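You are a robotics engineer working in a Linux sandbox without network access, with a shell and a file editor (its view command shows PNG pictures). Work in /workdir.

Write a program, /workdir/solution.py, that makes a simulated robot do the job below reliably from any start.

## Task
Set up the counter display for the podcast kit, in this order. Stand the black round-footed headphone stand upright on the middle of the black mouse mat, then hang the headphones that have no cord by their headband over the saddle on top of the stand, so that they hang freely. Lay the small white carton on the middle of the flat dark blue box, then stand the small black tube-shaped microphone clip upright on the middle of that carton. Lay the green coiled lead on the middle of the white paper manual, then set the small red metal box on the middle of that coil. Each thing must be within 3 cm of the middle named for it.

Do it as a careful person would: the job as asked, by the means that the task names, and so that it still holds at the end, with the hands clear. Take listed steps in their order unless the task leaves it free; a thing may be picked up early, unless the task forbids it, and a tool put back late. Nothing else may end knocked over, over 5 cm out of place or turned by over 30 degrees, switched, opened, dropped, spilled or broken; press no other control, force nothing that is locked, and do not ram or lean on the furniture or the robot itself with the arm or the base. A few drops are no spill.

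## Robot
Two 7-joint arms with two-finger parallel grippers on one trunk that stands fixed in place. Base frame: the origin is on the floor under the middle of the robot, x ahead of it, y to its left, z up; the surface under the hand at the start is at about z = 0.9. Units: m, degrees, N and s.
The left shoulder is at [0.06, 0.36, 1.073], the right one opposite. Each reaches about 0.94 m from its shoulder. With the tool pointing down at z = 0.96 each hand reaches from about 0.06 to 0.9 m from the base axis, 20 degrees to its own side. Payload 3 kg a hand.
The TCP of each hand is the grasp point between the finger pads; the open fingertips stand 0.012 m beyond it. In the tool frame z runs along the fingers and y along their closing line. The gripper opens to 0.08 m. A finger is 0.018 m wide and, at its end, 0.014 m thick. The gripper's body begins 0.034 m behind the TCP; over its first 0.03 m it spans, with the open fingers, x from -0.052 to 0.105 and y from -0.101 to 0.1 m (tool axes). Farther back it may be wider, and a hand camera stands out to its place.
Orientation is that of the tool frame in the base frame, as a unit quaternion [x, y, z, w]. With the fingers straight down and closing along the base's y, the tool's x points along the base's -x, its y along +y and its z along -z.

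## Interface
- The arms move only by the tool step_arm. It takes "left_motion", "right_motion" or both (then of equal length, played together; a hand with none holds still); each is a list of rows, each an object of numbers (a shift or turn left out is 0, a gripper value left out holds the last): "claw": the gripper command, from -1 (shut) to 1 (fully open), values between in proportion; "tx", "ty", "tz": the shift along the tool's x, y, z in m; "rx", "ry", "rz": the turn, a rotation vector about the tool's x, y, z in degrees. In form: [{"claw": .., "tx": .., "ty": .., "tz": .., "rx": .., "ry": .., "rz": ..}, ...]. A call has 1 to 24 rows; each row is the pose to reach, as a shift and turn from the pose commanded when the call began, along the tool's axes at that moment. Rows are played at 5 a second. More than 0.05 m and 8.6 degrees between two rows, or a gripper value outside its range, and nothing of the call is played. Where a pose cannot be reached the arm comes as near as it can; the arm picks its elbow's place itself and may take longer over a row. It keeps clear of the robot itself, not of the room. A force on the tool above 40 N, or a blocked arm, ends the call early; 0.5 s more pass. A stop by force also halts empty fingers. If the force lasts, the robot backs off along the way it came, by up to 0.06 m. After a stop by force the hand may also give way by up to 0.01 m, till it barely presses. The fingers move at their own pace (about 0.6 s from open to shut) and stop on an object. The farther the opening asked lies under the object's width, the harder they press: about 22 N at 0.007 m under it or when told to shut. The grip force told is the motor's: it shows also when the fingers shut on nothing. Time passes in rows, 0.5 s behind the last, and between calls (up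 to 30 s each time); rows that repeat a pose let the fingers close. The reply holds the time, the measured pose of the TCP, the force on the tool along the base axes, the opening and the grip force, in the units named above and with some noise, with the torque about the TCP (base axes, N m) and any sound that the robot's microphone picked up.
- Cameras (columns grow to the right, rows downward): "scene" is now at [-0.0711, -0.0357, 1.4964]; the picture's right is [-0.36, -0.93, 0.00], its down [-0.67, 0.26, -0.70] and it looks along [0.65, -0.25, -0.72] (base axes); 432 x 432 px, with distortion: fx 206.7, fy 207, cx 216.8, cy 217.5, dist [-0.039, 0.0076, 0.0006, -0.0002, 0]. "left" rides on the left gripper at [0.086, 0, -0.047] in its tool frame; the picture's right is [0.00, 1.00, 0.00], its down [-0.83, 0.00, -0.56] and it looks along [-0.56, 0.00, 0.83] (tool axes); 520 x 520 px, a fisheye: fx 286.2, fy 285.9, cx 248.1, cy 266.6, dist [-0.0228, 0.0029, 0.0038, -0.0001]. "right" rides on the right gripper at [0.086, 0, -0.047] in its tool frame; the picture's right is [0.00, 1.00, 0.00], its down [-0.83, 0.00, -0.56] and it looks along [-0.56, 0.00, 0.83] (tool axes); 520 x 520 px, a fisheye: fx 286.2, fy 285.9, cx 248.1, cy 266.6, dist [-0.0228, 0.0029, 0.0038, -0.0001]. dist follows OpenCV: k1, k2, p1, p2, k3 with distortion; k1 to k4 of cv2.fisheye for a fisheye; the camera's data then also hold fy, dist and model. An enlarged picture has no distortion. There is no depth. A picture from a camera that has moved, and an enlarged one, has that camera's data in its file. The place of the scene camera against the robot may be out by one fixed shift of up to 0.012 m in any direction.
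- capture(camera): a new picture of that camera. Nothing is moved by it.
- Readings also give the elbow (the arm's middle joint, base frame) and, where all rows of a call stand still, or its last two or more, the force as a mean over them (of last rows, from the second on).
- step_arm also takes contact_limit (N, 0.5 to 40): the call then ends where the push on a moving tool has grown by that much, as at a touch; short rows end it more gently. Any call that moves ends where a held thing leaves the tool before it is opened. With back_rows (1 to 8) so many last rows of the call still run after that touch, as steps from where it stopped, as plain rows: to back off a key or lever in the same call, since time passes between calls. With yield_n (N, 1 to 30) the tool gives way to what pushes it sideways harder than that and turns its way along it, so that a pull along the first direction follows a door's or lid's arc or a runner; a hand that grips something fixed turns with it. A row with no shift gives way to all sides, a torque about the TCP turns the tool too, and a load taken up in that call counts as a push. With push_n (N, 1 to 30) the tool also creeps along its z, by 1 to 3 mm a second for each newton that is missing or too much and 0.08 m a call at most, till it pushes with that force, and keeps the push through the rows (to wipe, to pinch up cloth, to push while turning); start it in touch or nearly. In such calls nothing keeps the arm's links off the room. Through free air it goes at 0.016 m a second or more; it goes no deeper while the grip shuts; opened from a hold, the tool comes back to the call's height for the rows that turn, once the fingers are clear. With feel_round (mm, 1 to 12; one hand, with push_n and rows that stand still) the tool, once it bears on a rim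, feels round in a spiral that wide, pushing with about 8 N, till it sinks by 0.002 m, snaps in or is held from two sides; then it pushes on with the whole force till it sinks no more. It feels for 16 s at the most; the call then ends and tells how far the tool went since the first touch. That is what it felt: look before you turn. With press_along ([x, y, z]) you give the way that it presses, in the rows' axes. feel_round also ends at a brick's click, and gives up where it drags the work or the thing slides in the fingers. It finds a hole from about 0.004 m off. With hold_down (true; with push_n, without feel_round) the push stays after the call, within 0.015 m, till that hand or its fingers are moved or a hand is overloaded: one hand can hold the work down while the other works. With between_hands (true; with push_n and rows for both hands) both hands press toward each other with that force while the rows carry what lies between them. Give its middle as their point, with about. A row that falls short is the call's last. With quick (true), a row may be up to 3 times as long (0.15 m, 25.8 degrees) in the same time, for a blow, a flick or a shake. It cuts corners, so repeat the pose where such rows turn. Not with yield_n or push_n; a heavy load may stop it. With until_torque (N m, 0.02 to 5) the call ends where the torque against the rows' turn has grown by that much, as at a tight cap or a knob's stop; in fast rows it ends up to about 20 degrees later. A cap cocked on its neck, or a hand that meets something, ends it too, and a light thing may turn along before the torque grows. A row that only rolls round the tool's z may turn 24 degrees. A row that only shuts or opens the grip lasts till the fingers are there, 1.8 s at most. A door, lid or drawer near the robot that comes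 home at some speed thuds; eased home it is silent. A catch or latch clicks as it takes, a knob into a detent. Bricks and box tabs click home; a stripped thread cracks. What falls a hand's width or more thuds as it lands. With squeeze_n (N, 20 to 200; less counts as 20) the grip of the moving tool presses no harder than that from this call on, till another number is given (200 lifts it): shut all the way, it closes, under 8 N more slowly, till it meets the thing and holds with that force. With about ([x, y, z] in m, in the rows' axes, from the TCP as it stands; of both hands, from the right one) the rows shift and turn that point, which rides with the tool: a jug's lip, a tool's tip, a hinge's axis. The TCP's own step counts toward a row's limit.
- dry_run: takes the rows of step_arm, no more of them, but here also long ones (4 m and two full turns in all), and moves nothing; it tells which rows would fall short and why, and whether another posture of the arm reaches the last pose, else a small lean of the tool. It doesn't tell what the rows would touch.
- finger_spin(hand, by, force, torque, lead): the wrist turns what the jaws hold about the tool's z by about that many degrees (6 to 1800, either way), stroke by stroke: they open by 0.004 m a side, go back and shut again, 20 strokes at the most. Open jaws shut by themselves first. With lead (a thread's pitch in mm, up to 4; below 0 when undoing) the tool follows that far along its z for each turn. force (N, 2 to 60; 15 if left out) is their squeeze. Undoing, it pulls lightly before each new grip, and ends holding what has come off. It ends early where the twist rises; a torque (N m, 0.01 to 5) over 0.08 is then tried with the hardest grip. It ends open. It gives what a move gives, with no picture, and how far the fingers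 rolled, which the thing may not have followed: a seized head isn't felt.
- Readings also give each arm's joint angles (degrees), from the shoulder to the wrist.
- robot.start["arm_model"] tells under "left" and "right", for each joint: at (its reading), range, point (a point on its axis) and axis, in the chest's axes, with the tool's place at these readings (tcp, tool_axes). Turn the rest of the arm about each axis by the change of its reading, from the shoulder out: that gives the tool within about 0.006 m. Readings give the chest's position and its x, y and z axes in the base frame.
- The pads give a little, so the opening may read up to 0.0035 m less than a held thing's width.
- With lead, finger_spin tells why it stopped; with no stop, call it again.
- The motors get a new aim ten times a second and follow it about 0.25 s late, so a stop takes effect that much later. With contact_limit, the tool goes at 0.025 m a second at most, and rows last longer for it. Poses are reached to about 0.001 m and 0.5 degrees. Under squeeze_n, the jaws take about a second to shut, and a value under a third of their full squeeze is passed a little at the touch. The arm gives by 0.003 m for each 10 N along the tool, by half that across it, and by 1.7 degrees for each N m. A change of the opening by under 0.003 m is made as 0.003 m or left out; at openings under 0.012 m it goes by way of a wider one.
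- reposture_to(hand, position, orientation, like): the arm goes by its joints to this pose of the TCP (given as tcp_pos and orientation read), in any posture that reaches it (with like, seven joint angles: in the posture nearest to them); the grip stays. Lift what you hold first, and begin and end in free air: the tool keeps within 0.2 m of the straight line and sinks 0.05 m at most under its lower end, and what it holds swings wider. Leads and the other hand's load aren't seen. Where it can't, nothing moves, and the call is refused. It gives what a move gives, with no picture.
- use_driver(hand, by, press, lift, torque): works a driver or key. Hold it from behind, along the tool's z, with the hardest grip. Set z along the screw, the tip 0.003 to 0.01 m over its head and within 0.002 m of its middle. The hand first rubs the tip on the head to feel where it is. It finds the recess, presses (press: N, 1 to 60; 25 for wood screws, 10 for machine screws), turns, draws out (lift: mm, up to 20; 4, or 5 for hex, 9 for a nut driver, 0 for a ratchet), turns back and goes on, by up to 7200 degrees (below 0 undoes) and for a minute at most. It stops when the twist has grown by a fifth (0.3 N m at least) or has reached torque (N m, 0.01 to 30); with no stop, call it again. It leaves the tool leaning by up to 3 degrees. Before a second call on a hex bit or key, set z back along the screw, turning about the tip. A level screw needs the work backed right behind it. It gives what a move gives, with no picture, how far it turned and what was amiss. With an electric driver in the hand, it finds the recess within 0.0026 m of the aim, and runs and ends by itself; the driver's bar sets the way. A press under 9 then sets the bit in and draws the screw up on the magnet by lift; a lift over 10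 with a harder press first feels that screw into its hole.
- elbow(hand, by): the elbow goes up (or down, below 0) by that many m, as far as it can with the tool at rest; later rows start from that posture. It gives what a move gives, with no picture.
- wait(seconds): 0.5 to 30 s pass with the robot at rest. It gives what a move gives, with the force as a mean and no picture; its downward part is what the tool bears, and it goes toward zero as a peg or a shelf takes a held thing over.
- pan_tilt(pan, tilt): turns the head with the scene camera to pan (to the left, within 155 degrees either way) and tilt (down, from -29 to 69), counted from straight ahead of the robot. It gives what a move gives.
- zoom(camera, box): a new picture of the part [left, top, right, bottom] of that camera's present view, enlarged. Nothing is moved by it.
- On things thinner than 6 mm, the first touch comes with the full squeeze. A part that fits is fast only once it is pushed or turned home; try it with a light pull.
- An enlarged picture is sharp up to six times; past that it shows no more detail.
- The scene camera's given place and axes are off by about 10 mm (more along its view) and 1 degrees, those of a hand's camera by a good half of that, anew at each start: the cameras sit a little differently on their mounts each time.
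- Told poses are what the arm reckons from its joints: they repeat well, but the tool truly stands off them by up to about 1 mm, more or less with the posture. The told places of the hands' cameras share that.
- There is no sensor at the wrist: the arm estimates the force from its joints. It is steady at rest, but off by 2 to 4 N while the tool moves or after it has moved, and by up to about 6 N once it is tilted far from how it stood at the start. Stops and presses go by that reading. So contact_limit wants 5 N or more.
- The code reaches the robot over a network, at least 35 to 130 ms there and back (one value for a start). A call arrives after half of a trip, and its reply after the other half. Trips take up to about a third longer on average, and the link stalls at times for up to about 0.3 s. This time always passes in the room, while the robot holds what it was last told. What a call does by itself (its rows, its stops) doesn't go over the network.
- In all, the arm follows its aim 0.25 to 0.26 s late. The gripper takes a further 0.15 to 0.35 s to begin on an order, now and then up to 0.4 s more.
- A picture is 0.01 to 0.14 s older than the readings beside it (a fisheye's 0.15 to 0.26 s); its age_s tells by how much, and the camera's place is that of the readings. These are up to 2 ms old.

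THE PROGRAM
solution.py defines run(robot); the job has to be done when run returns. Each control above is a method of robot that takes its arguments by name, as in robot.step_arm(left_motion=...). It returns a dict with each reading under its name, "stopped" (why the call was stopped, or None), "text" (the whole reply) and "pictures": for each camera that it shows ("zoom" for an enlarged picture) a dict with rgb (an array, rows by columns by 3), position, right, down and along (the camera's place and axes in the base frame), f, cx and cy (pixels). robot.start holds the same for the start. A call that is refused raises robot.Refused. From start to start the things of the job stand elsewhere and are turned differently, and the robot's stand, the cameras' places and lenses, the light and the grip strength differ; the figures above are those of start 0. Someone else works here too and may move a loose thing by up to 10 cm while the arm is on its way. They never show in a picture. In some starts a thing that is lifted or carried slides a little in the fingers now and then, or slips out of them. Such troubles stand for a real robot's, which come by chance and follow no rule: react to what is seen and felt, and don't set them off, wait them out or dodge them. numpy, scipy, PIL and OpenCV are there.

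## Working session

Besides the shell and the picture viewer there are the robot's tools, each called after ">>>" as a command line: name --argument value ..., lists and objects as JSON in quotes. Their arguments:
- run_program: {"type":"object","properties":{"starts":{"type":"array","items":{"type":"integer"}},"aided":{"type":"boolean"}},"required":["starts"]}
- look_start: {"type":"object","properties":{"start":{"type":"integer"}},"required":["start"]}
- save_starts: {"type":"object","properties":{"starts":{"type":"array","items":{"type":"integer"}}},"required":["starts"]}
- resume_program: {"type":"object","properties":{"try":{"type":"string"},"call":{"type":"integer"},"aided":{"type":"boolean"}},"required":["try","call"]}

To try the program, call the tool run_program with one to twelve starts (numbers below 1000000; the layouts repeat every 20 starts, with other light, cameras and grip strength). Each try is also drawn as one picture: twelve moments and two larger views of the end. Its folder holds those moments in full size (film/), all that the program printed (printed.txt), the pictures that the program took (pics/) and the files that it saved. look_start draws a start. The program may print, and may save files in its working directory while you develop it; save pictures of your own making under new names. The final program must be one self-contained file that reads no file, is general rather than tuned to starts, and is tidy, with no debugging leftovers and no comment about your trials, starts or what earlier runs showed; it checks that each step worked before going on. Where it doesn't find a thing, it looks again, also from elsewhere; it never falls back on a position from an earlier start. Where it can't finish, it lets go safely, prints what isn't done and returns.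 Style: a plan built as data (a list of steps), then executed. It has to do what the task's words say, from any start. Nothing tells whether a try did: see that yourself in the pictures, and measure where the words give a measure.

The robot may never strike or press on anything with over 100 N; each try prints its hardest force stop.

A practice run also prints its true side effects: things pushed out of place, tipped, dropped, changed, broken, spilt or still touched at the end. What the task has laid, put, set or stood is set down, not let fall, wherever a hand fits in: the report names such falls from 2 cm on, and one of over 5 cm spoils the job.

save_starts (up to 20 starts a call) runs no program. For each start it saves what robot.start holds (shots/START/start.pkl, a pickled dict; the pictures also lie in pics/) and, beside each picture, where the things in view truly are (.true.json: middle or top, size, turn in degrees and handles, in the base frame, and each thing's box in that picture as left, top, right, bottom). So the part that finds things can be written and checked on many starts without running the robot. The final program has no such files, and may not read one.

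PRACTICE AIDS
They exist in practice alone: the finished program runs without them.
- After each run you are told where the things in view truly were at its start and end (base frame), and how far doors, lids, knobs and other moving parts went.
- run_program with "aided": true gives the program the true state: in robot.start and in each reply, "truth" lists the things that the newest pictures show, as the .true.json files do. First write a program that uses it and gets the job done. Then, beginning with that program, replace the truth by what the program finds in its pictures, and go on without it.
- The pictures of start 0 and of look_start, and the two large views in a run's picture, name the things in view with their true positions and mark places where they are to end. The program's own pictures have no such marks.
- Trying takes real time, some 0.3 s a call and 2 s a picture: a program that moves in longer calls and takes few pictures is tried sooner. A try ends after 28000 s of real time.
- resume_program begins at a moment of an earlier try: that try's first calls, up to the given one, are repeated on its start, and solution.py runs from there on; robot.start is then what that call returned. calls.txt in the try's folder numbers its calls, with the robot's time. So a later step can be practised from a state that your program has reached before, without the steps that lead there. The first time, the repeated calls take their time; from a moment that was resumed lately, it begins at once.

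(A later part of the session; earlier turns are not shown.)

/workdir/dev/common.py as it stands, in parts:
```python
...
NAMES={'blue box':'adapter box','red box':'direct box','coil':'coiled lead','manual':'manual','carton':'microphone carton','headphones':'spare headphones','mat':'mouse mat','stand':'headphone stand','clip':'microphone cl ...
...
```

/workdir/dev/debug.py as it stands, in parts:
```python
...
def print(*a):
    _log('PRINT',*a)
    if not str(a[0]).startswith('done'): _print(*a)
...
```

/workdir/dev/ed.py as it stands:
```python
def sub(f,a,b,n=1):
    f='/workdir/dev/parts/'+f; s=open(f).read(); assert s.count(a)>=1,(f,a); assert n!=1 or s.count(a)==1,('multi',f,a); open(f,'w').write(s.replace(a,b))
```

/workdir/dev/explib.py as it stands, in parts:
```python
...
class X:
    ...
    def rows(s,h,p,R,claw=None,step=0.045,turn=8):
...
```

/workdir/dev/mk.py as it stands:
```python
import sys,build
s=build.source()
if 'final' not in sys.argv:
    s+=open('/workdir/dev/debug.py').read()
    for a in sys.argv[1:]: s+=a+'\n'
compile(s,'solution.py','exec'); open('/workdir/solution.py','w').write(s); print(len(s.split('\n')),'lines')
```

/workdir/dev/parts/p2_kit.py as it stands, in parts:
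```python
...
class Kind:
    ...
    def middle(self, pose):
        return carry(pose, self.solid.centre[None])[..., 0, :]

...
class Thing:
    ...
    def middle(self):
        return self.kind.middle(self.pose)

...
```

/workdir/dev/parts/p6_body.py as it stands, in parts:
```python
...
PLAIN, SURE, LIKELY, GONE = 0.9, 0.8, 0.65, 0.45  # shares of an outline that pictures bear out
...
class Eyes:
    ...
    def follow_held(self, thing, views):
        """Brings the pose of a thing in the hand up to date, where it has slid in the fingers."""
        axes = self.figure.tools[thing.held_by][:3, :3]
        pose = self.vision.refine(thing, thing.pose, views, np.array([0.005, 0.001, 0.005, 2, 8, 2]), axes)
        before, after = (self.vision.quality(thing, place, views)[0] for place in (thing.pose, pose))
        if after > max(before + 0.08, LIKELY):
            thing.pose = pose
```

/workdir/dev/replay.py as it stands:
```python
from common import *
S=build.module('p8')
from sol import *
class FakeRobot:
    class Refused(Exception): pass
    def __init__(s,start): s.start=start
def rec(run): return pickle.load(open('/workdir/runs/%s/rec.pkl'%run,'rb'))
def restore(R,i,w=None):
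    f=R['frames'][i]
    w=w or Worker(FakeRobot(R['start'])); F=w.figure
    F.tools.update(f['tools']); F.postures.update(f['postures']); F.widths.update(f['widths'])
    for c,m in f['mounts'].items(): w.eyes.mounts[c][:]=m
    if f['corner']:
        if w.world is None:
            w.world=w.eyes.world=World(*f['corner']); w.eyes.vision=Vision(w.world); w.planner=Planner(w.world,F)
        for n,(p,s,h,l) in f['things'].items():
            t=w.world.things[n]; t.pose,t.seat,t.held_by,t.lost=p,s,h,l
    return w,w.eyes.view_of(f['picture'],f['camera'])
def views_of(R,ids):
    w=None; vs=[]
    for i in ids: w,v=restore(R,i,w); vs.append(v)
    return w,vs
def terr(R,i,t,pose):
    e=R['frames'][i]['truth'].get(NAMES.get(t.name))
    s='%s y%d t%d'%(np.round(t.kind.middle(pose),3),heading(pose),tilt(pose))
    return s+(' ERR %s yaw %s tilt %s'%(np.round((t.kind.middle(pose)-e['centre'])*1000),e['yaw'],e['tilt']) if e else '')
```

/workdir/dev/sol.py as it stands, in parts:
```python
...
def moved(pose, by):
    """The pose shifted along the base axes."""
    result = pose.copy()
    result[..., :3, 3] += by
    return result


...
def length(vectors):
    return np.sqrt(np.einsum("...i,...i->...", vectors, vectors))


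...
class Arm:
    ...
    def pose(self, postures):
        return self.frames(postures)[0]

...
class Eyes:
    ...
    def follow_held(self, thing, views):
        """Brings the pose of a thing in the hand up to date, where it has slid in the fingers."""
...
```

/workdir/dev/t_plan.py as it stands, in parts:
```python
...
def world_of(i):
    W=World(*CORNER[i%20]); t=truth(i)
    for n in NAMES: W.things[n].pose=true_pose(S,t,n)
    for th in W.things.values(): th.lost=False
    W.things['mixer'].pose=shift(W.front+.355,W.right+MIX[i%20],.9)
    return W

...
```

```bash
cd /workdir/dev; cat > t_h.py <<'E'
from replay import *
import glob
rng=np.random.default_rng(0); rows=[]
for run in sorted(glob.glob('/workdir/runs/01[4-9]*/rec.pkl')):
    run=run.split('/')[3]; R=rec(run)
    for i,f in enumerate(R['frames']):
        for n,(p,s,h,l) in f['things'].items():
            e=f['truth'].get(NAMES.get(n))
            if h!=f['camera'] or e is None: continue
            w,v=restore(R,i); t=w.world.things[n]; V=w.eyes.vision; p0=t.pose; tool=w.figure.tools[h]
            er=lambda p:1000*length(t.kind.middle(p)-e['centre'])
            out=[run,i,n]
            for slide in (0,0.008,0.014):
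                a=rng.uniform(-1.5,1.5); t.pose=st=moved(p0,tool[:3,:3]@[slide*np.sin(a),0,-slide*np.cos(a)])
                w.eyes.follow_held(t,[v]); out+=[er(st),er(t.pose)]
            rows.append(out)
a=np.array([r[3:] for r in rows])
print(len(a)); print(np.percentile(a,[50,75,90,100],axis=0).round(1))
for r in rows:
    if r[4]>r[3]+2 or r[6]>r[5]+2 or r[8]>r[7]+2: print(r[:3],np.round(r[3:],1))
for n in set(r[2] for r in rows): print(n,np.median([r[3:] for r in rows if r[2]==n],0).round(1))
E
python t_h.py
```

```text
93
[[ 1.6  1.7  8.2  2.8 14.1  5.1]
 [ 2.4  2.4  9.1  7.5 15.1 12.5]
 [ 3.3  3.4  9.8  8.5 15.7 14.9]
 [ 6.5  6.8 14.  13.9 19.8 21.6]]
['014_start5', 8, 'stand'] [ 0.5  0.5  7.5  7.5 13.7 19. ]
['017_start16', 14, 'stand'] [ 1.7  1.7  7.5 12.2 13.2 13.2]
['019_start19', 8, 'stand'] [ 0.7  0.7  8.   8.  14.4 21.6]
['019_start19', 28, 'headphones'] [ 1.5  5.   7.9  7.9 13.7 11.6]
['019_start25', 35, 'headphones'] [ 1.1  6.8  7.7  7.7 13.9  7.7]
carton [ 1.2  1.2  8.7  1.2 14.5  2.6]
headphones [ 1.8  2.1  8.1  7.4 14.   7.7]
clip [ 1.1  1.1  8.2  2.  14.2  2.6]
coil [ 2.2  2.2  8.7  2.2 14.8  3.8]
stand [ 1.3  1.3  8.2  7.6 13.5 13.2]
red box [ 1.3  1.3  8.   1.2 14.   1.6]
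```

```bash
cd /workdir/dev; cat > e.py <<'E'
from ed import sub
sub('p6_body.py','if after > max(before + 0.08, LIKELY):','if after > max(before + 0.2, LIKELY):')
E
python e.py; python t_h.py
```

```text
93
[[ 1.6  1.6  8.2  7.  14.1  7.4]
 [ 2.4  2.3  9.1  8.1 15.1 13.7]
 [ 3.3  3.1  9.8  9.6 15.7 14.7]
 [ 6.5  6.  14.  13.9 19.8 19.3]]
headphones [ 1.8  1.8  8.1  7.7 14.  11. ]
carton [ 1.2  1.2  8.7  1.5 14.5  2.6]
stand [ 1.3  1.3  8.2  8.2 13.5 13.2]
coil [ 2.2  2.2  8.7  2.2 14.8  3.8]
clip [ 1.1  1.1  8.2  2.2 14.2  2.6]
red box [ 1.3  1.3  8.   1.5 14.   1.6]
```

```bash
cd /workdir/dev; python mk.py "_DROP={'stand':0.7,'carton':0.7,'clip':0.1,'coil':0.7,'red box':0.8}"
```

```text
2133 lines
```

>>> run_program --starts '[13,15,32]' --aided true

```text
start 13: the program ran to its end; ended at 401 s after 228 calls; force stops 0; side effects: none; picture: runs/020_start13/film.png
truly, at the start (base frame, m): headphone stand middle [0.446, 0.269, 1.011], turned 105.0 degrees; mouse mat middle [0.4, 0.054, 0.901], turned -90.0 degrees; spare headphones middle [0.336, -0.128, 1.004], turned -155.0 degrees; headphone stand saddle top [0.446, 0.269, 1.121], turned 105.0 degrees; microphone carton middle [0.622, 0.243, 0.93], turned 0.0 degrees; adapter box middle [0.656, -0.061, 0.925], turned 91.0 degrees; microphone clip middle [0.468, 0.392, 0.935], turned -117.0 degrees; coiled lead middle [0.717, -0.539, 0.915], turned 11.0 degrees; manual middle [0.363, -0.647, 0.907], turned 44.0 degrees; direct box middle [0.609, -0.214, 0.912], turned -103.0 degrees
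truly, at the end (base frame, m): headphone stand middle [0.399, 0.057, 1.014], turned 0.0 degrees; mouse mat middle [0.4, 0.054, 0.901], turned -90.0 degrees; spare headphones middle [0.399, 0.056, 1.032], turned -180.0 degrees; headphone stand saddle top [0.399, 0.057, 1.124], turned 0.0 degrees; microphone carton middle [0.657, -0.062, 0.98], turned 91.0 degrees; adapter box middle [0.656, -0.061, 0.925], turned 91.0 degrees; microphone clip middle [0.657, -0.058, 1.045], turned -143.0 degrees; coiled lead middle [0.371, -0.651, 0.926], turned -17.0 degrees; manual middle [0.366, -0.647, 0.907], turned 45.0 degrees; direct box middle [0.372, -0.649, 0.953], turned -39.0 degrees; rear case latch middle [0.12, -0.726, 1.174], turned to -0.0 degrees (shut 0.0, open 80.0)
truly, parts that move: rear case latch turns from 0 (shut) to 80 (open) degrees: -0 at the start, -0 to -0 on the way, -0 at the end; channel four level knob turns from 0 (shut) to 270 (open) degrees: 110 at the start, 110 to 110 on the way, 110 at the end; channel four bass knob turns from 0 (shut) to 270 (open) degrees: 70 at the start, 70 to 70 on the way, 70 at the end; channel four treble knob turns from 0 (shut) to 270 (open) degrees: 135 at the start, 135 to 135 on the way, 135 at the end; channel three level knob turns from 0 (shut) to 270 (open) degrees: 160 at the start, 160 to 160 on the way, 160 at the end; channel three bass knob turns from 0 (shut) to 270 (open) degrees: 110 at the start, 110 to 110 on the way, 110 at the end; channel three treble knob turns from 0 (shut) to 270 (open) degrees: 70 at the start, 70 to 70 on the way, 70 at the end; channel four input slides from 0 (shut) to 0 (open) mm: -0 at the start, -0 to -0 on the way, -0 at the end
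stand the headphone stand on the mouse mat: stand slipped in the fingers
lay the carton on the blue box: carton slipped in the fingers
stand the microphone clip on the carton: clip slipped in the fingers
stand the microphone clip on the carton: clip slipped in the fingers
lay the coiled lead on the manual: coil slipped in the fingers
set the red box on the coil: red box slipped in the fingers

start 15: the program ran to its end; ended at 343 s after 198 calls; force stops 0; side effects: none; picture: runs/020_start15/film.png
truly, at the start (base frame, m): headphone stand middle [0.551, 0.32, 1.011], turned -57.0 degrees; mouse mat middle [0.421, 0.055, 0.901], turned -98.0 degrees; spare headphones middle [0.409, -0.219, 1.004], turned 1.0 degrees; headphone stand saddle top [0.551, 0.32, 1.121], turned -57.0 degrees; microphone carton middle [0.717, 0.13, 0.93], turned 0.0 degrees; adapter box middle [0.747, -0.14, 0.925], turned 158.0 degrees; microphone clip middle [0.339, 0.472, 0.935], turned 158.0 degrees; coiled lead middle [0.606, -0.649, 0.915], turned -4.0 degrees; manual middle [0.511, -0.454, 0.904], turned -91.0 degrees; direct box middle [0.777, -0.343, 0.912], turned 92.0 degrees
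truly, at the end (base frame, m): headphone stand middle [0.419, 0.055, 1.014], turned 22.0 degrees; mouse mat middle [0.421, 0.055, 0.901], turned -98.0 degrees; spare headphones middle [0.419, 0.056, 1.032], turned 22.0 degrees; headphone stand saddle top [0.42, 0.055, 1.124], turned 22.0 degrees; microphone carton middle [0.742, -0.084, 0.98], turned -17.0 degrees; adapter box middle [0.747, -0.14, 0.925], turned 158.0 degrees; microphone clip middle [0.339, 0.472, 0.935], turned 158.0 degrees; coiled lead middle [0.506, -0.456, 0.923], turned -2.0 degrees; manual middle [0.511, -0.454, 0.904], turned -91.0 degrees; direct box middle [0.506, -0.452, 0.95], turned 154.0 degrees; rear case latch middle [0.171, -0.726, 1.174], turned to -0.0 degrees (shut 0.0, open 80.0)
truly, parts that move: rear case latch turns from 0 (shut) to 80 (open) degrees: -0 at the start, -0 to -0 on the way, -0 at the end; channel four level knob turns from 0 (shut) to 270 (open) degrees: 110 at the start, 110 to 110 on the way, 110 at the end; channel four bass knob turns from 0 (shut) to 270 (open) degrees: 70 at the start, 70 to 70 on the way, 70 at the end; channel four treble knob turns from 0 (shut) to 270 (open) degrees: 135 at the start, 135 to 135 on the way, 135 at the end; channel three level knob turns from 0 (shut) to 270 (open) degrees: 160 at the start, 160 to 160 on the way, 160 at the end; channel three bass knob turns from 0 (shut) to 270 (open) degrees: 110 at the start, 110 to 110 on the way, 110 at the end; channel three treble knob turns from 0 (shut) to 270 (open) degrees: 70 at the start, 70 to 70 on the way, 70 at the end; channel four input slides from 0 (shut) to 0 (open) mm: -0 at the start, -0 to -0 on the way, -0 at the end
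stand the headphone stand on the mouse mat: stand slipped in the fingers
lay the carton on the blue box: carton slipped in the fingers
lay the carton on the blue box: no way to move the carton
lay the carton on the blue box: no way to move the carton
lay the carton on the blue box: no way to move the carton
lay the carton on the blue box: no way to move the carton
lay the carton on the blue box: no way to move the carton
lay the carton on the blue box: no way to move the carton
lay the carton on the blue box: no way to move the carton
lay the carton on the blue box: no way to move the carton
lay the coiled lead on the manual: coil slipped in the fingers
lay the coiled lead on the manual: coil not between the fingers
set the red box on the coil: red box slipped in the fingers
NOT DONE: lay the carton on the blue box
NOT DONE: stand the microphone clip on the carton

start 32: the program ran to its end; ended at 471 s after 292 calls; force stops 0; side effects: mic carton was dropped, not set down; microphone carton was let fall 5 cm into its place; picture: runs/020_start32/film.png
truly, at the start (base frame, m): headphone stand middle [0.421, 0.19, 1.011], turned 138.0 degrees; mouse mat middle [0.473, -0.021, 0.901], turned -97.0 degrees; spare headphones middle [0.397, -0.299, 1.004], turned 92.0 degrees; headphone stand saddle top [0.421, 0.19, 1.121], turned 138.0 degrees; microphone carton middle [0.733, 0.074, 0.93], turned 0.0 degrees; adapter box middle [0.786, -0.164, 0.925], turned -38.0 degrees; microphone clip middle [0.461, 0.576, 0.935], turned 25.0 degrees; coiled lead middle [0.744, -0.658, 0.915], turned 123.0 degrees; manual middle [0.494, -0.621, 0.907], turned 21.0 degrees; direct box middle [0.708, -0.421, 0.912], turned -135.0 degrees
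truly, at the end (base frame, m): headphone stand middle [0.473, -0.02, 1.014], turned 23.0 degrees; mouse mat middle [0.473, -0.021, 0.901], turned -97.0 degrees; spare headphones middle [0.472, -0.02, 1.032], turned -157.0 degrees; headphone stand saddle top [0.473, -0.021, 1.124], turned 23.0 degrees; microphone carton middle [0.829, 0.052, 0.93], turned 2.0 degrees; adapter box middle [0.786, -0.164, 0.925], turned -38.0 degrees; microphone clip middle [0.461, 0.576, 0.935], turned 25.0 degrees; coiled lead middle [0.499, -0.627, 0.926], turned 110.0 degrees; manual middle [0.5, -0.628, 0.907], turned 22.0 degrees; direct box middle [0.498, -0.626, 0.949], turned -92.0 degrees; rear case latch middle [0.171, -0.726, 1.174], turned to -0.0 degrees (shut 0.0, open 80.0)
truly, parts that move: rear case latch turns from 0 (shut) to 80 (open) degrees: -0 at the start, -0 to -0 on the way, -0 at the end; channel four level knob turns from 0 (shut) to 270 (open) degrees: 110 at the start, 110 to 110 on the way, 110 at the end; channel four bass knob turns from 0 (shut) to 270 (open) degrees: 70 at the start, 70 to 70 on the way, 70 at the end; channel three level knob turns from 0 (shut) to 270 (open) degrees: 160 at the start, 160 to 160 on the way, 160 at the end; channel four treble knob turns from 0 (shut) to 270 (open) degrees: 135 at the start, 135 to 135 on the way, 135 at the end; channel three bass knob turns from 0 (shut) to 270 (open) degrees: 110 at the start, 110 to 110 on the way, 110 at the end; channel two level knob turns from 0 (shut) to 270 (open) degrees: 135 at the start, 135 to 135 on the way, 135 at the end; channel four input slides from 0 (shut) to 0 (open) mm: -0 at the start, -0 to -0 on the way, -0 at the end
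stand the headphone stand on the mouse mat: stand slipped in the fingers
hang the headphones over the stand's saddle: headphones slipped in the fingers
lay the carton on the blue box: carton not where it was
lay the carton on the blue box: carton slipped in the fingers
lay the carton on the blue box: the fingers met something on their way to the carton
lay the carton on the blue box: no way to move the carton
lay the carton on the blue box: no way to move the carton
lay the carton on the blue box: no way to move the carton
lay the carton on the blue box: no way to move the carton
lay the carton on the blue box: no way to move the carton
lay the carton on the blue box: no way to move the carton
lay the coiled lead on the manual: coil slipped in the fingers
lay the coiled lead on the manual: the fingers met something on their way to the coil
lay the coiled lead on the manual: the fingers met something on their way to the coil
lay the coiled lead on the manual: coil not where it was
lay the coiled lead on the manual: the fingers met something on their way to the coil
lay the coiled lead on the manual: the fingers met something on their way to the coil
lay the coiled lead on the manual: the fingers met something on their way to the coil
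set the red box on the coil: red box slipped in the fingers
NOT DONE: lay the carton on the blue box
NOT DONE: stand the microphone clip on the carton
```

```bash
cd /workdir/dev; ./sm 020_start15 020_start32 | grep -v 'no way' | cut -c1-140
```

```text
== 020_start15
#9 CHOOSE stand -> mat left cost 0.1/0.7 lean 0 h 3
#18 PRACTICE DROP stand
#22 PRINT stand the headphone stand on the mouse mat: stand slipped in the fingers
#26 LOCATE stand q 0.97 v 3 at [0.445 0.104 1.013] y7 t0 ERR 0 0 -1 a0 (tilt 0)
#26 CHOOSE stand -> mat left cost 0.0/0.4 lean 0 h 3
#44 CHOOSE headphones -> stand left cost 0.0/0.6 lean 0 h 3
#51 follow headphones q 0.69 n 85 moved 1 mm 0 at [ 0.407 -0.219 1.005] y0 t0 ERR -2 0 1 a0 (tilt 0)
#54 follow stand q 0.77 n 65 moved 2 mm 2 at [0.418 0.056 1.015] y22 t0 ERR -1 1 1 a0 (tilt 0)
#56 held headphones q 0.78 n 31 moved 0 mm 0 at [0.418 0.055 1.052] y22 t0 ERR -2 -1 0 a0 (tilt 0)
#56 follow stand q 0.74 n 37 moved 1 mm 0 at [0.418 0.056 1.015] y21 t0 ERR -1 1 1 a0 (tilt 0)
#64 CHOOSE carton -> blue box right cost 1.0/1.7 lean 15 h 3
#73 PRACTICE DROP carton
#77 PRINT lay the carton on the blue box: carton slipped in the fingers
#81 follow blue box LOST q 0.69 n 379 moved 2 mm 0 at [ 0.746 -0.142 0.924] y158 t0 ERR -1 -2 -1 a0 (tilt 0)
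#81 LOCATE blue box q 0.85 v 3 at [0.409 0.052 0.915] y-10 t13 ERR -338 192 -10 a11 (tilt 0)
#81 LOCATE carton q 0.97 v 3 at [ 0.738 -0.085 0.982] y164 t2 ERR -4 -1 2 a1 (tilt 0)
#83 LOCATE blue box q 0.90 v 4 at [0.413 0.054 0.904] y-12 t13 ERR -334 194 -21 a9 (tilt 0)
#108 CHOOSE coil -> manual right cost 0.0/0.2 lean 0 h 3
#117 PRACTICE DROP coil
#121 PRINT lay the coiled lead on the manual: coil slipped in the fingers
#125 LOCATE coil q 0.90 v 3 at [ 0.519 -0.481 0.918] y-2 t0 ERR -1 -3 -5 a-1 (tilt 0)
#127 LOCATE coil q 0.89 v 4 at [ 0.519 -0.48 0.918] y-2 t0 ERR -1 -2 -5 a-1 (tilt 0)
#127 CHOOSE coil -> manual right cost 3.6/3.8 lean 0 h 3
#129 follow coil q 0.78 n 198 moved 3 mm 2 at [ 0.521 -0.479 0.916] y0 t0 ERR 1 -1 -7 a1 (tilt 0)
#131 follow coil q 0.72 n 171 moved 1 mm 0 at [ 0.521 -0.479 0.917] y0 t0 ERR 1 -1 -6 a1 (tilt 0)
#134 follow coil q 0.69 n 72 moved 10 mm 13 at [ 0.53 -0.478 0.916] y-12 t0 ERR 10 0 -7 a-11 (tilt 0)
#135 PRINT lay the coiled lead on the manual: coil not between the fingers
#139 CHOOSE coil -> manual right cost 5.4/5.6 lean 0 h 3
#141 follow coil q 0.78 n 195 moved 2 mm 4 at [ 0.522 -0.479 0.916] y-5 t0 ERR 2 -1 -7 a-4 (tilt 0)
#143 follow coil q 0.73 n 180 moved 2 mm 1 at [ 0.521 -0.478 0.918] y-4 t0 ERR 1 0 -5 a-3 (tilt 0)
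#146 follow coil q 0.69 n 70 moved 4 mm 5 at [ 0.525 -0.478 0.917] y-9 t0 ERR 5 0 -6 a-9 (tilt 0)
#151 lowered False dz -10.0
#153 held coil q 0.75 n 113 moved 0 mm 0 at [ 0.511 -0.455 0.947] y-1 t1 ERR 3 2 -7 a0 (tilt 1)
#161 CHOOSE red box -> coil right cost 0.0/1.2 lean 0 h 3
#170 PRACTICE DROP red box
#174 PRINT set the red box on the coil: red box slipped in the fingers
#178 follow coil LOST q 0.70 n 811 moved 1 mm 0 at [ 0.504 -0.457 0.927] y0 t1 ERR -2 -1 4 a1 (tilt 0)
#178 LOCATE red box q 0.95 v 3 at [ 0.526 -0.445 0.954] y146 t7 ERR -3 -1 4 a-1 (tilt 2)
#178 LOCATE coil q 0.85 v 3 at [ 0.504 -0.457 0.927] y0 t1 ERR -2 -1 4 a2 (tilt 0)
#180 LOCATE coil q 0.86 v 4 at [ 0.504 -0.457 0.926] y0 t1 ERR -2 -1 3 a1 (tilt 0)
#180 CHOOSE red box -> coil right cost 2.0/2.7 lean 7 h 3
#187 follow red box q 0.60 n 53 moved 0 mm 0 at [ 0.529 -0.445 0.953] y147 t7 ERR 0 -1 3 a0 (tilt 2)
#190 held red box q 0.60 n 38 moved 0 mm 0 at [ 0.504 -0.458 0.973] y154 t1 ERR 0 -1 3 a0 (tilt 6)
#198 PRINT NOT DONE: lay the carton on the blue box
#198 PRINT NOT DONE: stand the microphone clip on the carton
#198 REVIEWED 0 1 inf inf 4 2
== 020_start32
#9 CHOOSE stand -> mat left cost 0.0/0.9 lean 0 h 3
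#18 PRACTICE DROP stand
#22 PRINT stand the headphone stand on the mouse mat: stand slipped in the fingers
#26 LOCATE stand q 0.95 v 3 at [0.465 0.007 1.012] y37 t0 ERR 0 2 -2 a0 (tilt 0)
#26 CHOOSE stand -> mat left cost 0.0/0.5 lean 0 h 3
#28 follow stand q 0.79 n 38 moved 4 mm 1 at [0.467 0.004 1.011] y35 t0 ERR 2 -1 -3 a-1 (tilt 0)
#36 held stand q 0.79 n 32 moved 0 mm 0 at [ 0.472 -0.019 1.034] y22 t0 ERR 0 1 -1 a0 (tilt 0)
#44 CHOOSE headphones -> stand right cost 0.0/1.1 lean 0 h 2
#53 step r rows 22 [ 0.491 -0.135 1.151] w 0.0113 g 0.0 F [1.8, 0.0, -0.7] STOP18 the held thing left the tool
#55 PRINT hang the headphones over the stand's saddle: headphones slipped in the fingers
#59 LOCATE headphones q 0.94 v 3 at [ 0.585 -0.307 0.936] y42 t100 ERR -3 -1 -1 a-1 (tilt 101)
#59 CHOOSE headphones -> counter right cost 1.0/4.1 lean 4 h 3
#77 CHOOSE headphones -> stand right cost 1.1/2.4 lean 10 h 3
#88 held headphones q 0.79 n 49 moved 0 mm 0 at [ 0.501 -0.088 1.052] y-156 t0 ERR 1 0 1 a1 (tilt 1)
#98 CHOOSE carton -> blue box right cost 1.2/2.0 lean 15 h 3
#102 follow carton LOST q 0.02 n 116 moved 0 mm 0 at [0.732 0.073 0.932] y0 t0 ERR -88 23 2 a-3 (tilt 0)
#103 PRINT lay the carton on the blue box: carton not where it was
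#107 LOCATE carton q 0.98 v 3 at [0.819 0.051 0.93 ] y3 t0 ERR -1 1 0 a1 (tilt 0)
#107 CHOOSE carton -> counter left cost 5.7/10.5 lean 16 h 10
#116 step l rows 24 [0.817 0.064 1.049] w 0.0605 g 0.0 F [-0.3, 0.9, -0.4] STOP6 the held thing left the tool
#118 PRINT lay the carton on the blue box: carton slipped in the fingers
#122 LOCATE carton q 0.97 v 3 at [0.818 0.049 0.93 ] y3 t0 ERR -11 -3 0 a2 (tilt 0)
#122 CHOOSE carton -> counter left cost 5.0/9.3 lean 16 h 10
#129 PRINT lay the carton on the blue box: the fingers met something on their way to the carton
#151 CHOOSE coil -> manual right cost 0.0/0.3 lean 0 h 3
#160 PRACTICE DROP coil
#164 PRINT lay the coiled lead on the manual: coil slipped in the fingers
#168 follow manual LOST q 0.78 n 368 moved 0 mm 0 at [ 0.493 -0.62 0.908] y21 t1 ERR -2 2 1 a1 (tilt 1)
#168 LOCATE coil q 0.93 v 3 at [ 0.547 -0.63 0.917] y114 t0 ERR 1 -1 -8 a0 (tilt 1)
#168 LOCATE manual q 0.90 v 3 at [ 0.493 -0.62 0.908] y21 t1 ERR -2 2 1 a1 (tilt 1)
#170 LOCATE manual q 0.89 v 4 at [ 0.494 -0.622 0.907] y21 t1 ERR -1 0 0 a1 (tilt 1)
#170 CHOOSE coil -> manual right cost 3.1/3.3 lean 10 h 3
#177 PRINT lay the coiled lead on the manual: the fingers met something on their way to the coil
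#181 CHOOSE coil -> manual right cost 3.9/4.2 lean 9 h 3
#185 follow coil q 0.79 n 166 moved 1 mm 2 at [ 0.546 -0.634 0.917] y112 t0 ERR 0 -4 -8 a-1 (tilt 2)
#188 PRINT lay the coiled lead on the manual: the fingers met something on their way to the coil
#192 CHOOSE coil -> manual right cost 4.2/4.5 lean 9 h 3
#200 PRINT lay the coiled lead on the manual: coil not where it was
#204 CHOOSE coil -> manual right cost 4.5/4.8 lean 9 h 3
#211 PRINT lay the coiled lead on the manual: the fingers met something on their way to the coil
#215 CHOOSE coil -> manual right cost 4.3/4.6 lean 9 h 3
#219 follow coil q 0.75 n 169 moved 1 mm 2 at [ 0.546 -0.634 0.917] y116 t0 ERR 0 -4 -8 a2 (tilt 2)
#222 PRINT lay the coiled lead on the manual: the fingers met something on their way to the coil
#226 CHOOSE coil -> manual right cost 4.9/5.2 lean 9 h 3
#233 PRINT lay the coiled lead on the manual: the fingers met something on their way to the coil
#237 CHOOSE coil -> manual right cost 5.1/5.4 lean 9 h 3
#241 follow coil q 0.77 n 171 moved 0 mm 3 at [ 0.546 -0.636 0.917] y113 t0 ERR 0 -4 -8 a0 (tilt 2)
#244 follow coil q 0.78 n 112 moved 5 mm 2 at [ 0.544 -0.639 0.919] y115 t0 ERR -2 -5 -6 a3 (tilt 2)
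#247 held coil q 0.74 n 102 moved 9 mm 1 at [ 0.494 -0.623 0.958] y111 t2 ERR 0 -4 -6 a0 (tilt 11)
#255 CHOOSE red box -> coil right cost 0.0/1.1 lean 0 h 3
#264 PRACTICE DROP red box
#268 PRINT set the red box on the coil: red box slipped in the fingers
#272 follow coil LOST q 0.70 n 670 moved 2 mm 1 at [ 0.496 -0.623 0.927] y111 t1 ERR -2 2 1 a1 (tilt 1)
#272 LOCATE red box q 0.94 v 3 at [ 0.516 -0.607 0.951] y81 t4 ERR 0 0 0 a-1 (tilt 6)
#272 LOCATE coil q 0.80 v 3 at [ 0.496 -0.623 0.927] y111 t1 ERR -2 2 1 a2 (tilt 1)
#274 LOCATE coil q 0.79 v 4 at [ 0.497 -0.625 0.927] y111 t1 ERR -1 0 1 a2 (tilt 1)
#274 CHOOSE red box -> coil right cost 2.4/3.1 lean 4 h 3
#292 PRINT NOT DONE: lay the carton on the blue box
#292 PRINT NOT DONE: stand the microphone clip on the carton
{left 129} {right 130} {scene 131} #292 REVIEWED 1 1 inf inf 3 2
```

```bash
cd /workdir/dev; cat > t.py <<'E'
from t_plan import *
for n in ('carton','red box','coil'):
    print(n,sorted(round(world_of(i).back-world_of(i).things[n].pose[0,3],3) for i in range(20)))
E
python t.py | sed 's/np.float64//g; s/[()]//g'; cd ../runs; grep -H 'LOST q' 0[01][0-9]*/log.txt 020*/log.txt | grep follow | sed -E 's/\/log.txt:\[ *[0-9.]+//; s/ +/ /g' | awk '{s=$0; match(s,/ERR -?[0-9]+ -?[0-9]+/); split(substr(s,RSTART+4,RLENGTH-4),a," "); if(a[1]^2+a[2]^2>900) print}' | cut -c1-140; cd ../dev;  ./lg 020_start32 107 135 | cut -c1-150
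```

```text
carton [0.126, 0.153, 0.155, 0.157, 0.189, 0.194, 0.194, 0.198, 0.205, 0.212, 0.242, 0.25, 0.273, 0.287, 0.289, 0.291, 0.301, 0.33, 0.335, 0.338]
red box [0.124, 0.131, 0.141, 0.145, 0.188, 0.214, 0.227, 0.24, 0.244, 0.263, 0.27, 0.284, 0.293, 0.306, 0.308, 0.308, 0.324, 0.328, 0.351, 0.351]
coil [0.128, 0.137, 0.14, 0.155, 0.172, 0.178, 0.182, 0.185, 0.192, 0.205, 0.211, 0.214, 0.222, 0.224, 0.241, 0.252, 0.256, 0.278, 0.302, 0.316]
014_start2 #90] follow manual far False LOST q 0.03 n 74 moved 0 mm 0 at [ 0.275 -0.738 0.907] y73 t2 ERR -82 -3 0 a-81 (tilt 2) 0.1s
020_start32 #102] follow carton LOST q 0.02 n 116 moved 0 mm 0 at [0.732 0.073 0.932] y0 t0 ERR -88 23 2 a-3 (tilt 0)
{scene 43} #107 seek carton 0.25 q 0.98 n 308 at [0.819 0.051 0.93 ] y3 t0 ERR -1 1 0 a1 (tilt 0)
#107 LOCATE carton q 0.98 v 3 at [0.819 0.051 0.93 ] y3 t0 ERR -1 1 0 a1 (tilt 0)
#107 REVIEWED 1 1 inf inf 252 inf
#107 CHOOSE carton -> counter left cost 5.7/10.5 lean 16 h 10
#108 repo l dq 2 [0.81 0.08 1.07] w 0.0599 g 0.0 F [-0.4, -0.2, -1.0] 
{left 44} #109 follow carton q 0.96 n 116 moved 3 mm 0 at [0.82 0.05 0.933] y3 t0 ERR 0 0 3 a1 (tilt 0)
#110 step l rows 4 [0.81 0.079 1.002] w 0.0799 g 0.0 F [0.8, 0.6, 1.1] 
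{left 45} #111 follow carton q 0.96 n 116 moved 1 mm 0 at [0.82 0.051 0.932] y3 t0 ERR 0 1 2 a0 (tilt 0)
#112 step l rows 2 [0.812 0.077 0.99 ] w 0.0799 g 0.1 F [-0.2, 1.0, -0.6] 
#113 step l rows 9 guard [0.819 0.066 0.949] w 0.0799 g 0.0 F [0.8, -0.7, -0.3] 
{left 46} #114 follow carton q 0.92 n 56 moved 2 mm 0 at [0.821 0.05 0.931] y3 t0 ERR 1 0 1 a0 (tilt 0)
#115 step l rows 2 [0.819 0.066 0.949] w 0.0716 g 37.2 F [0.8, -0.8, -0.1] 
#116 step l rows 24 [0.817 0.064 1.049] w 0.0605 g 0.0 F [-0.3, 0.9, -0.4] STOP6 the held thing left the tool
#117 wait r [ 0.381 -0.499 1.42 ] w 0.0799 g 0.1 F [0.6, 0.1, 1.7] 
#118 step l rows 8 [0.807 0.078 1.171] w 0.0 g 25.7 F [0.9, -1.2, -0.8] 
#118 PRINT lay the carton on the blue box: carton slipped in the fingers
#119 repo l dq 1 [0.38 0.32 1.42] w 0.0 g 25.6 F [2.1, 0.4, -0.5] 
{left 47} {right 48} {scene 49} #122 seek carton 0.25 q 0.98 n 268 at [0.829 0.053 0.93 ] y2 t0 ERR 0 1 0 a1 (tilt 0)
#122 LOCATE carton q 0.97 v 3 at [0.818 0.049 0.93 ] y3 t0 ERR -11 -3 0 a2 (tilt 0)
#122 REVIEWED 1 2 inf inf 252 inf
#122 CHOOSE carton -> counter left cost 5.0/9.3 lean 16 h 10
#123 repo l dq 3 [0.809 0.076 1.07 ] w 0.0 g 26.1 F [-0.1, -1.0, 0.6] 
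{left 50} #124 follow carton q 0.94 n 116 moved 9 mm 0 at [0.827 0.05 0.93 ] y3 t0 ERR -2 -2 0 a2 (tilt 0)
#125 step l rows 4 [0.818 0.08 1. ] w 0.0799 g 0.0 F [-0.3, 0.7, 1.3] 
{left 51} #126 follow carton q 0.96 n 116 moved 3 mm 2 at [0.829 0.053 0.932] y2 t0 ERR 0 1 2 a0 (tilt 0)
#127 step l rows 2 [0.821 0.078 0.99 ] w 0.0799 g 0.1 F [-0.6, -0.9, -0.4] 
#128 step l rows 9 guard [0.827 0.069 0.955] w 0.0799 g 0.2 F [-0.3, -0.9, 0.4] STOP9 touch
#129 step l rows 6 [0.82 0.082 1.072] w 0.0799 g 0.1 F [-1.5, -0.9, -1.2] 
#129 PRINT lay the carton on the blue box: the fingers met something on their way to the carton
#130 repo l dq 1 [0.38 0.32 1.42] w 0.0799 g 0.1 F [0.8, -1.6, 0.1] 
{left 52} {right 53} {scene 54} #133 REVIEWED 1 2 inf inf 252 inf
#133 PRINT lay the carton on the blue box: no way to move the carton
{left 55} {right 56} 
```

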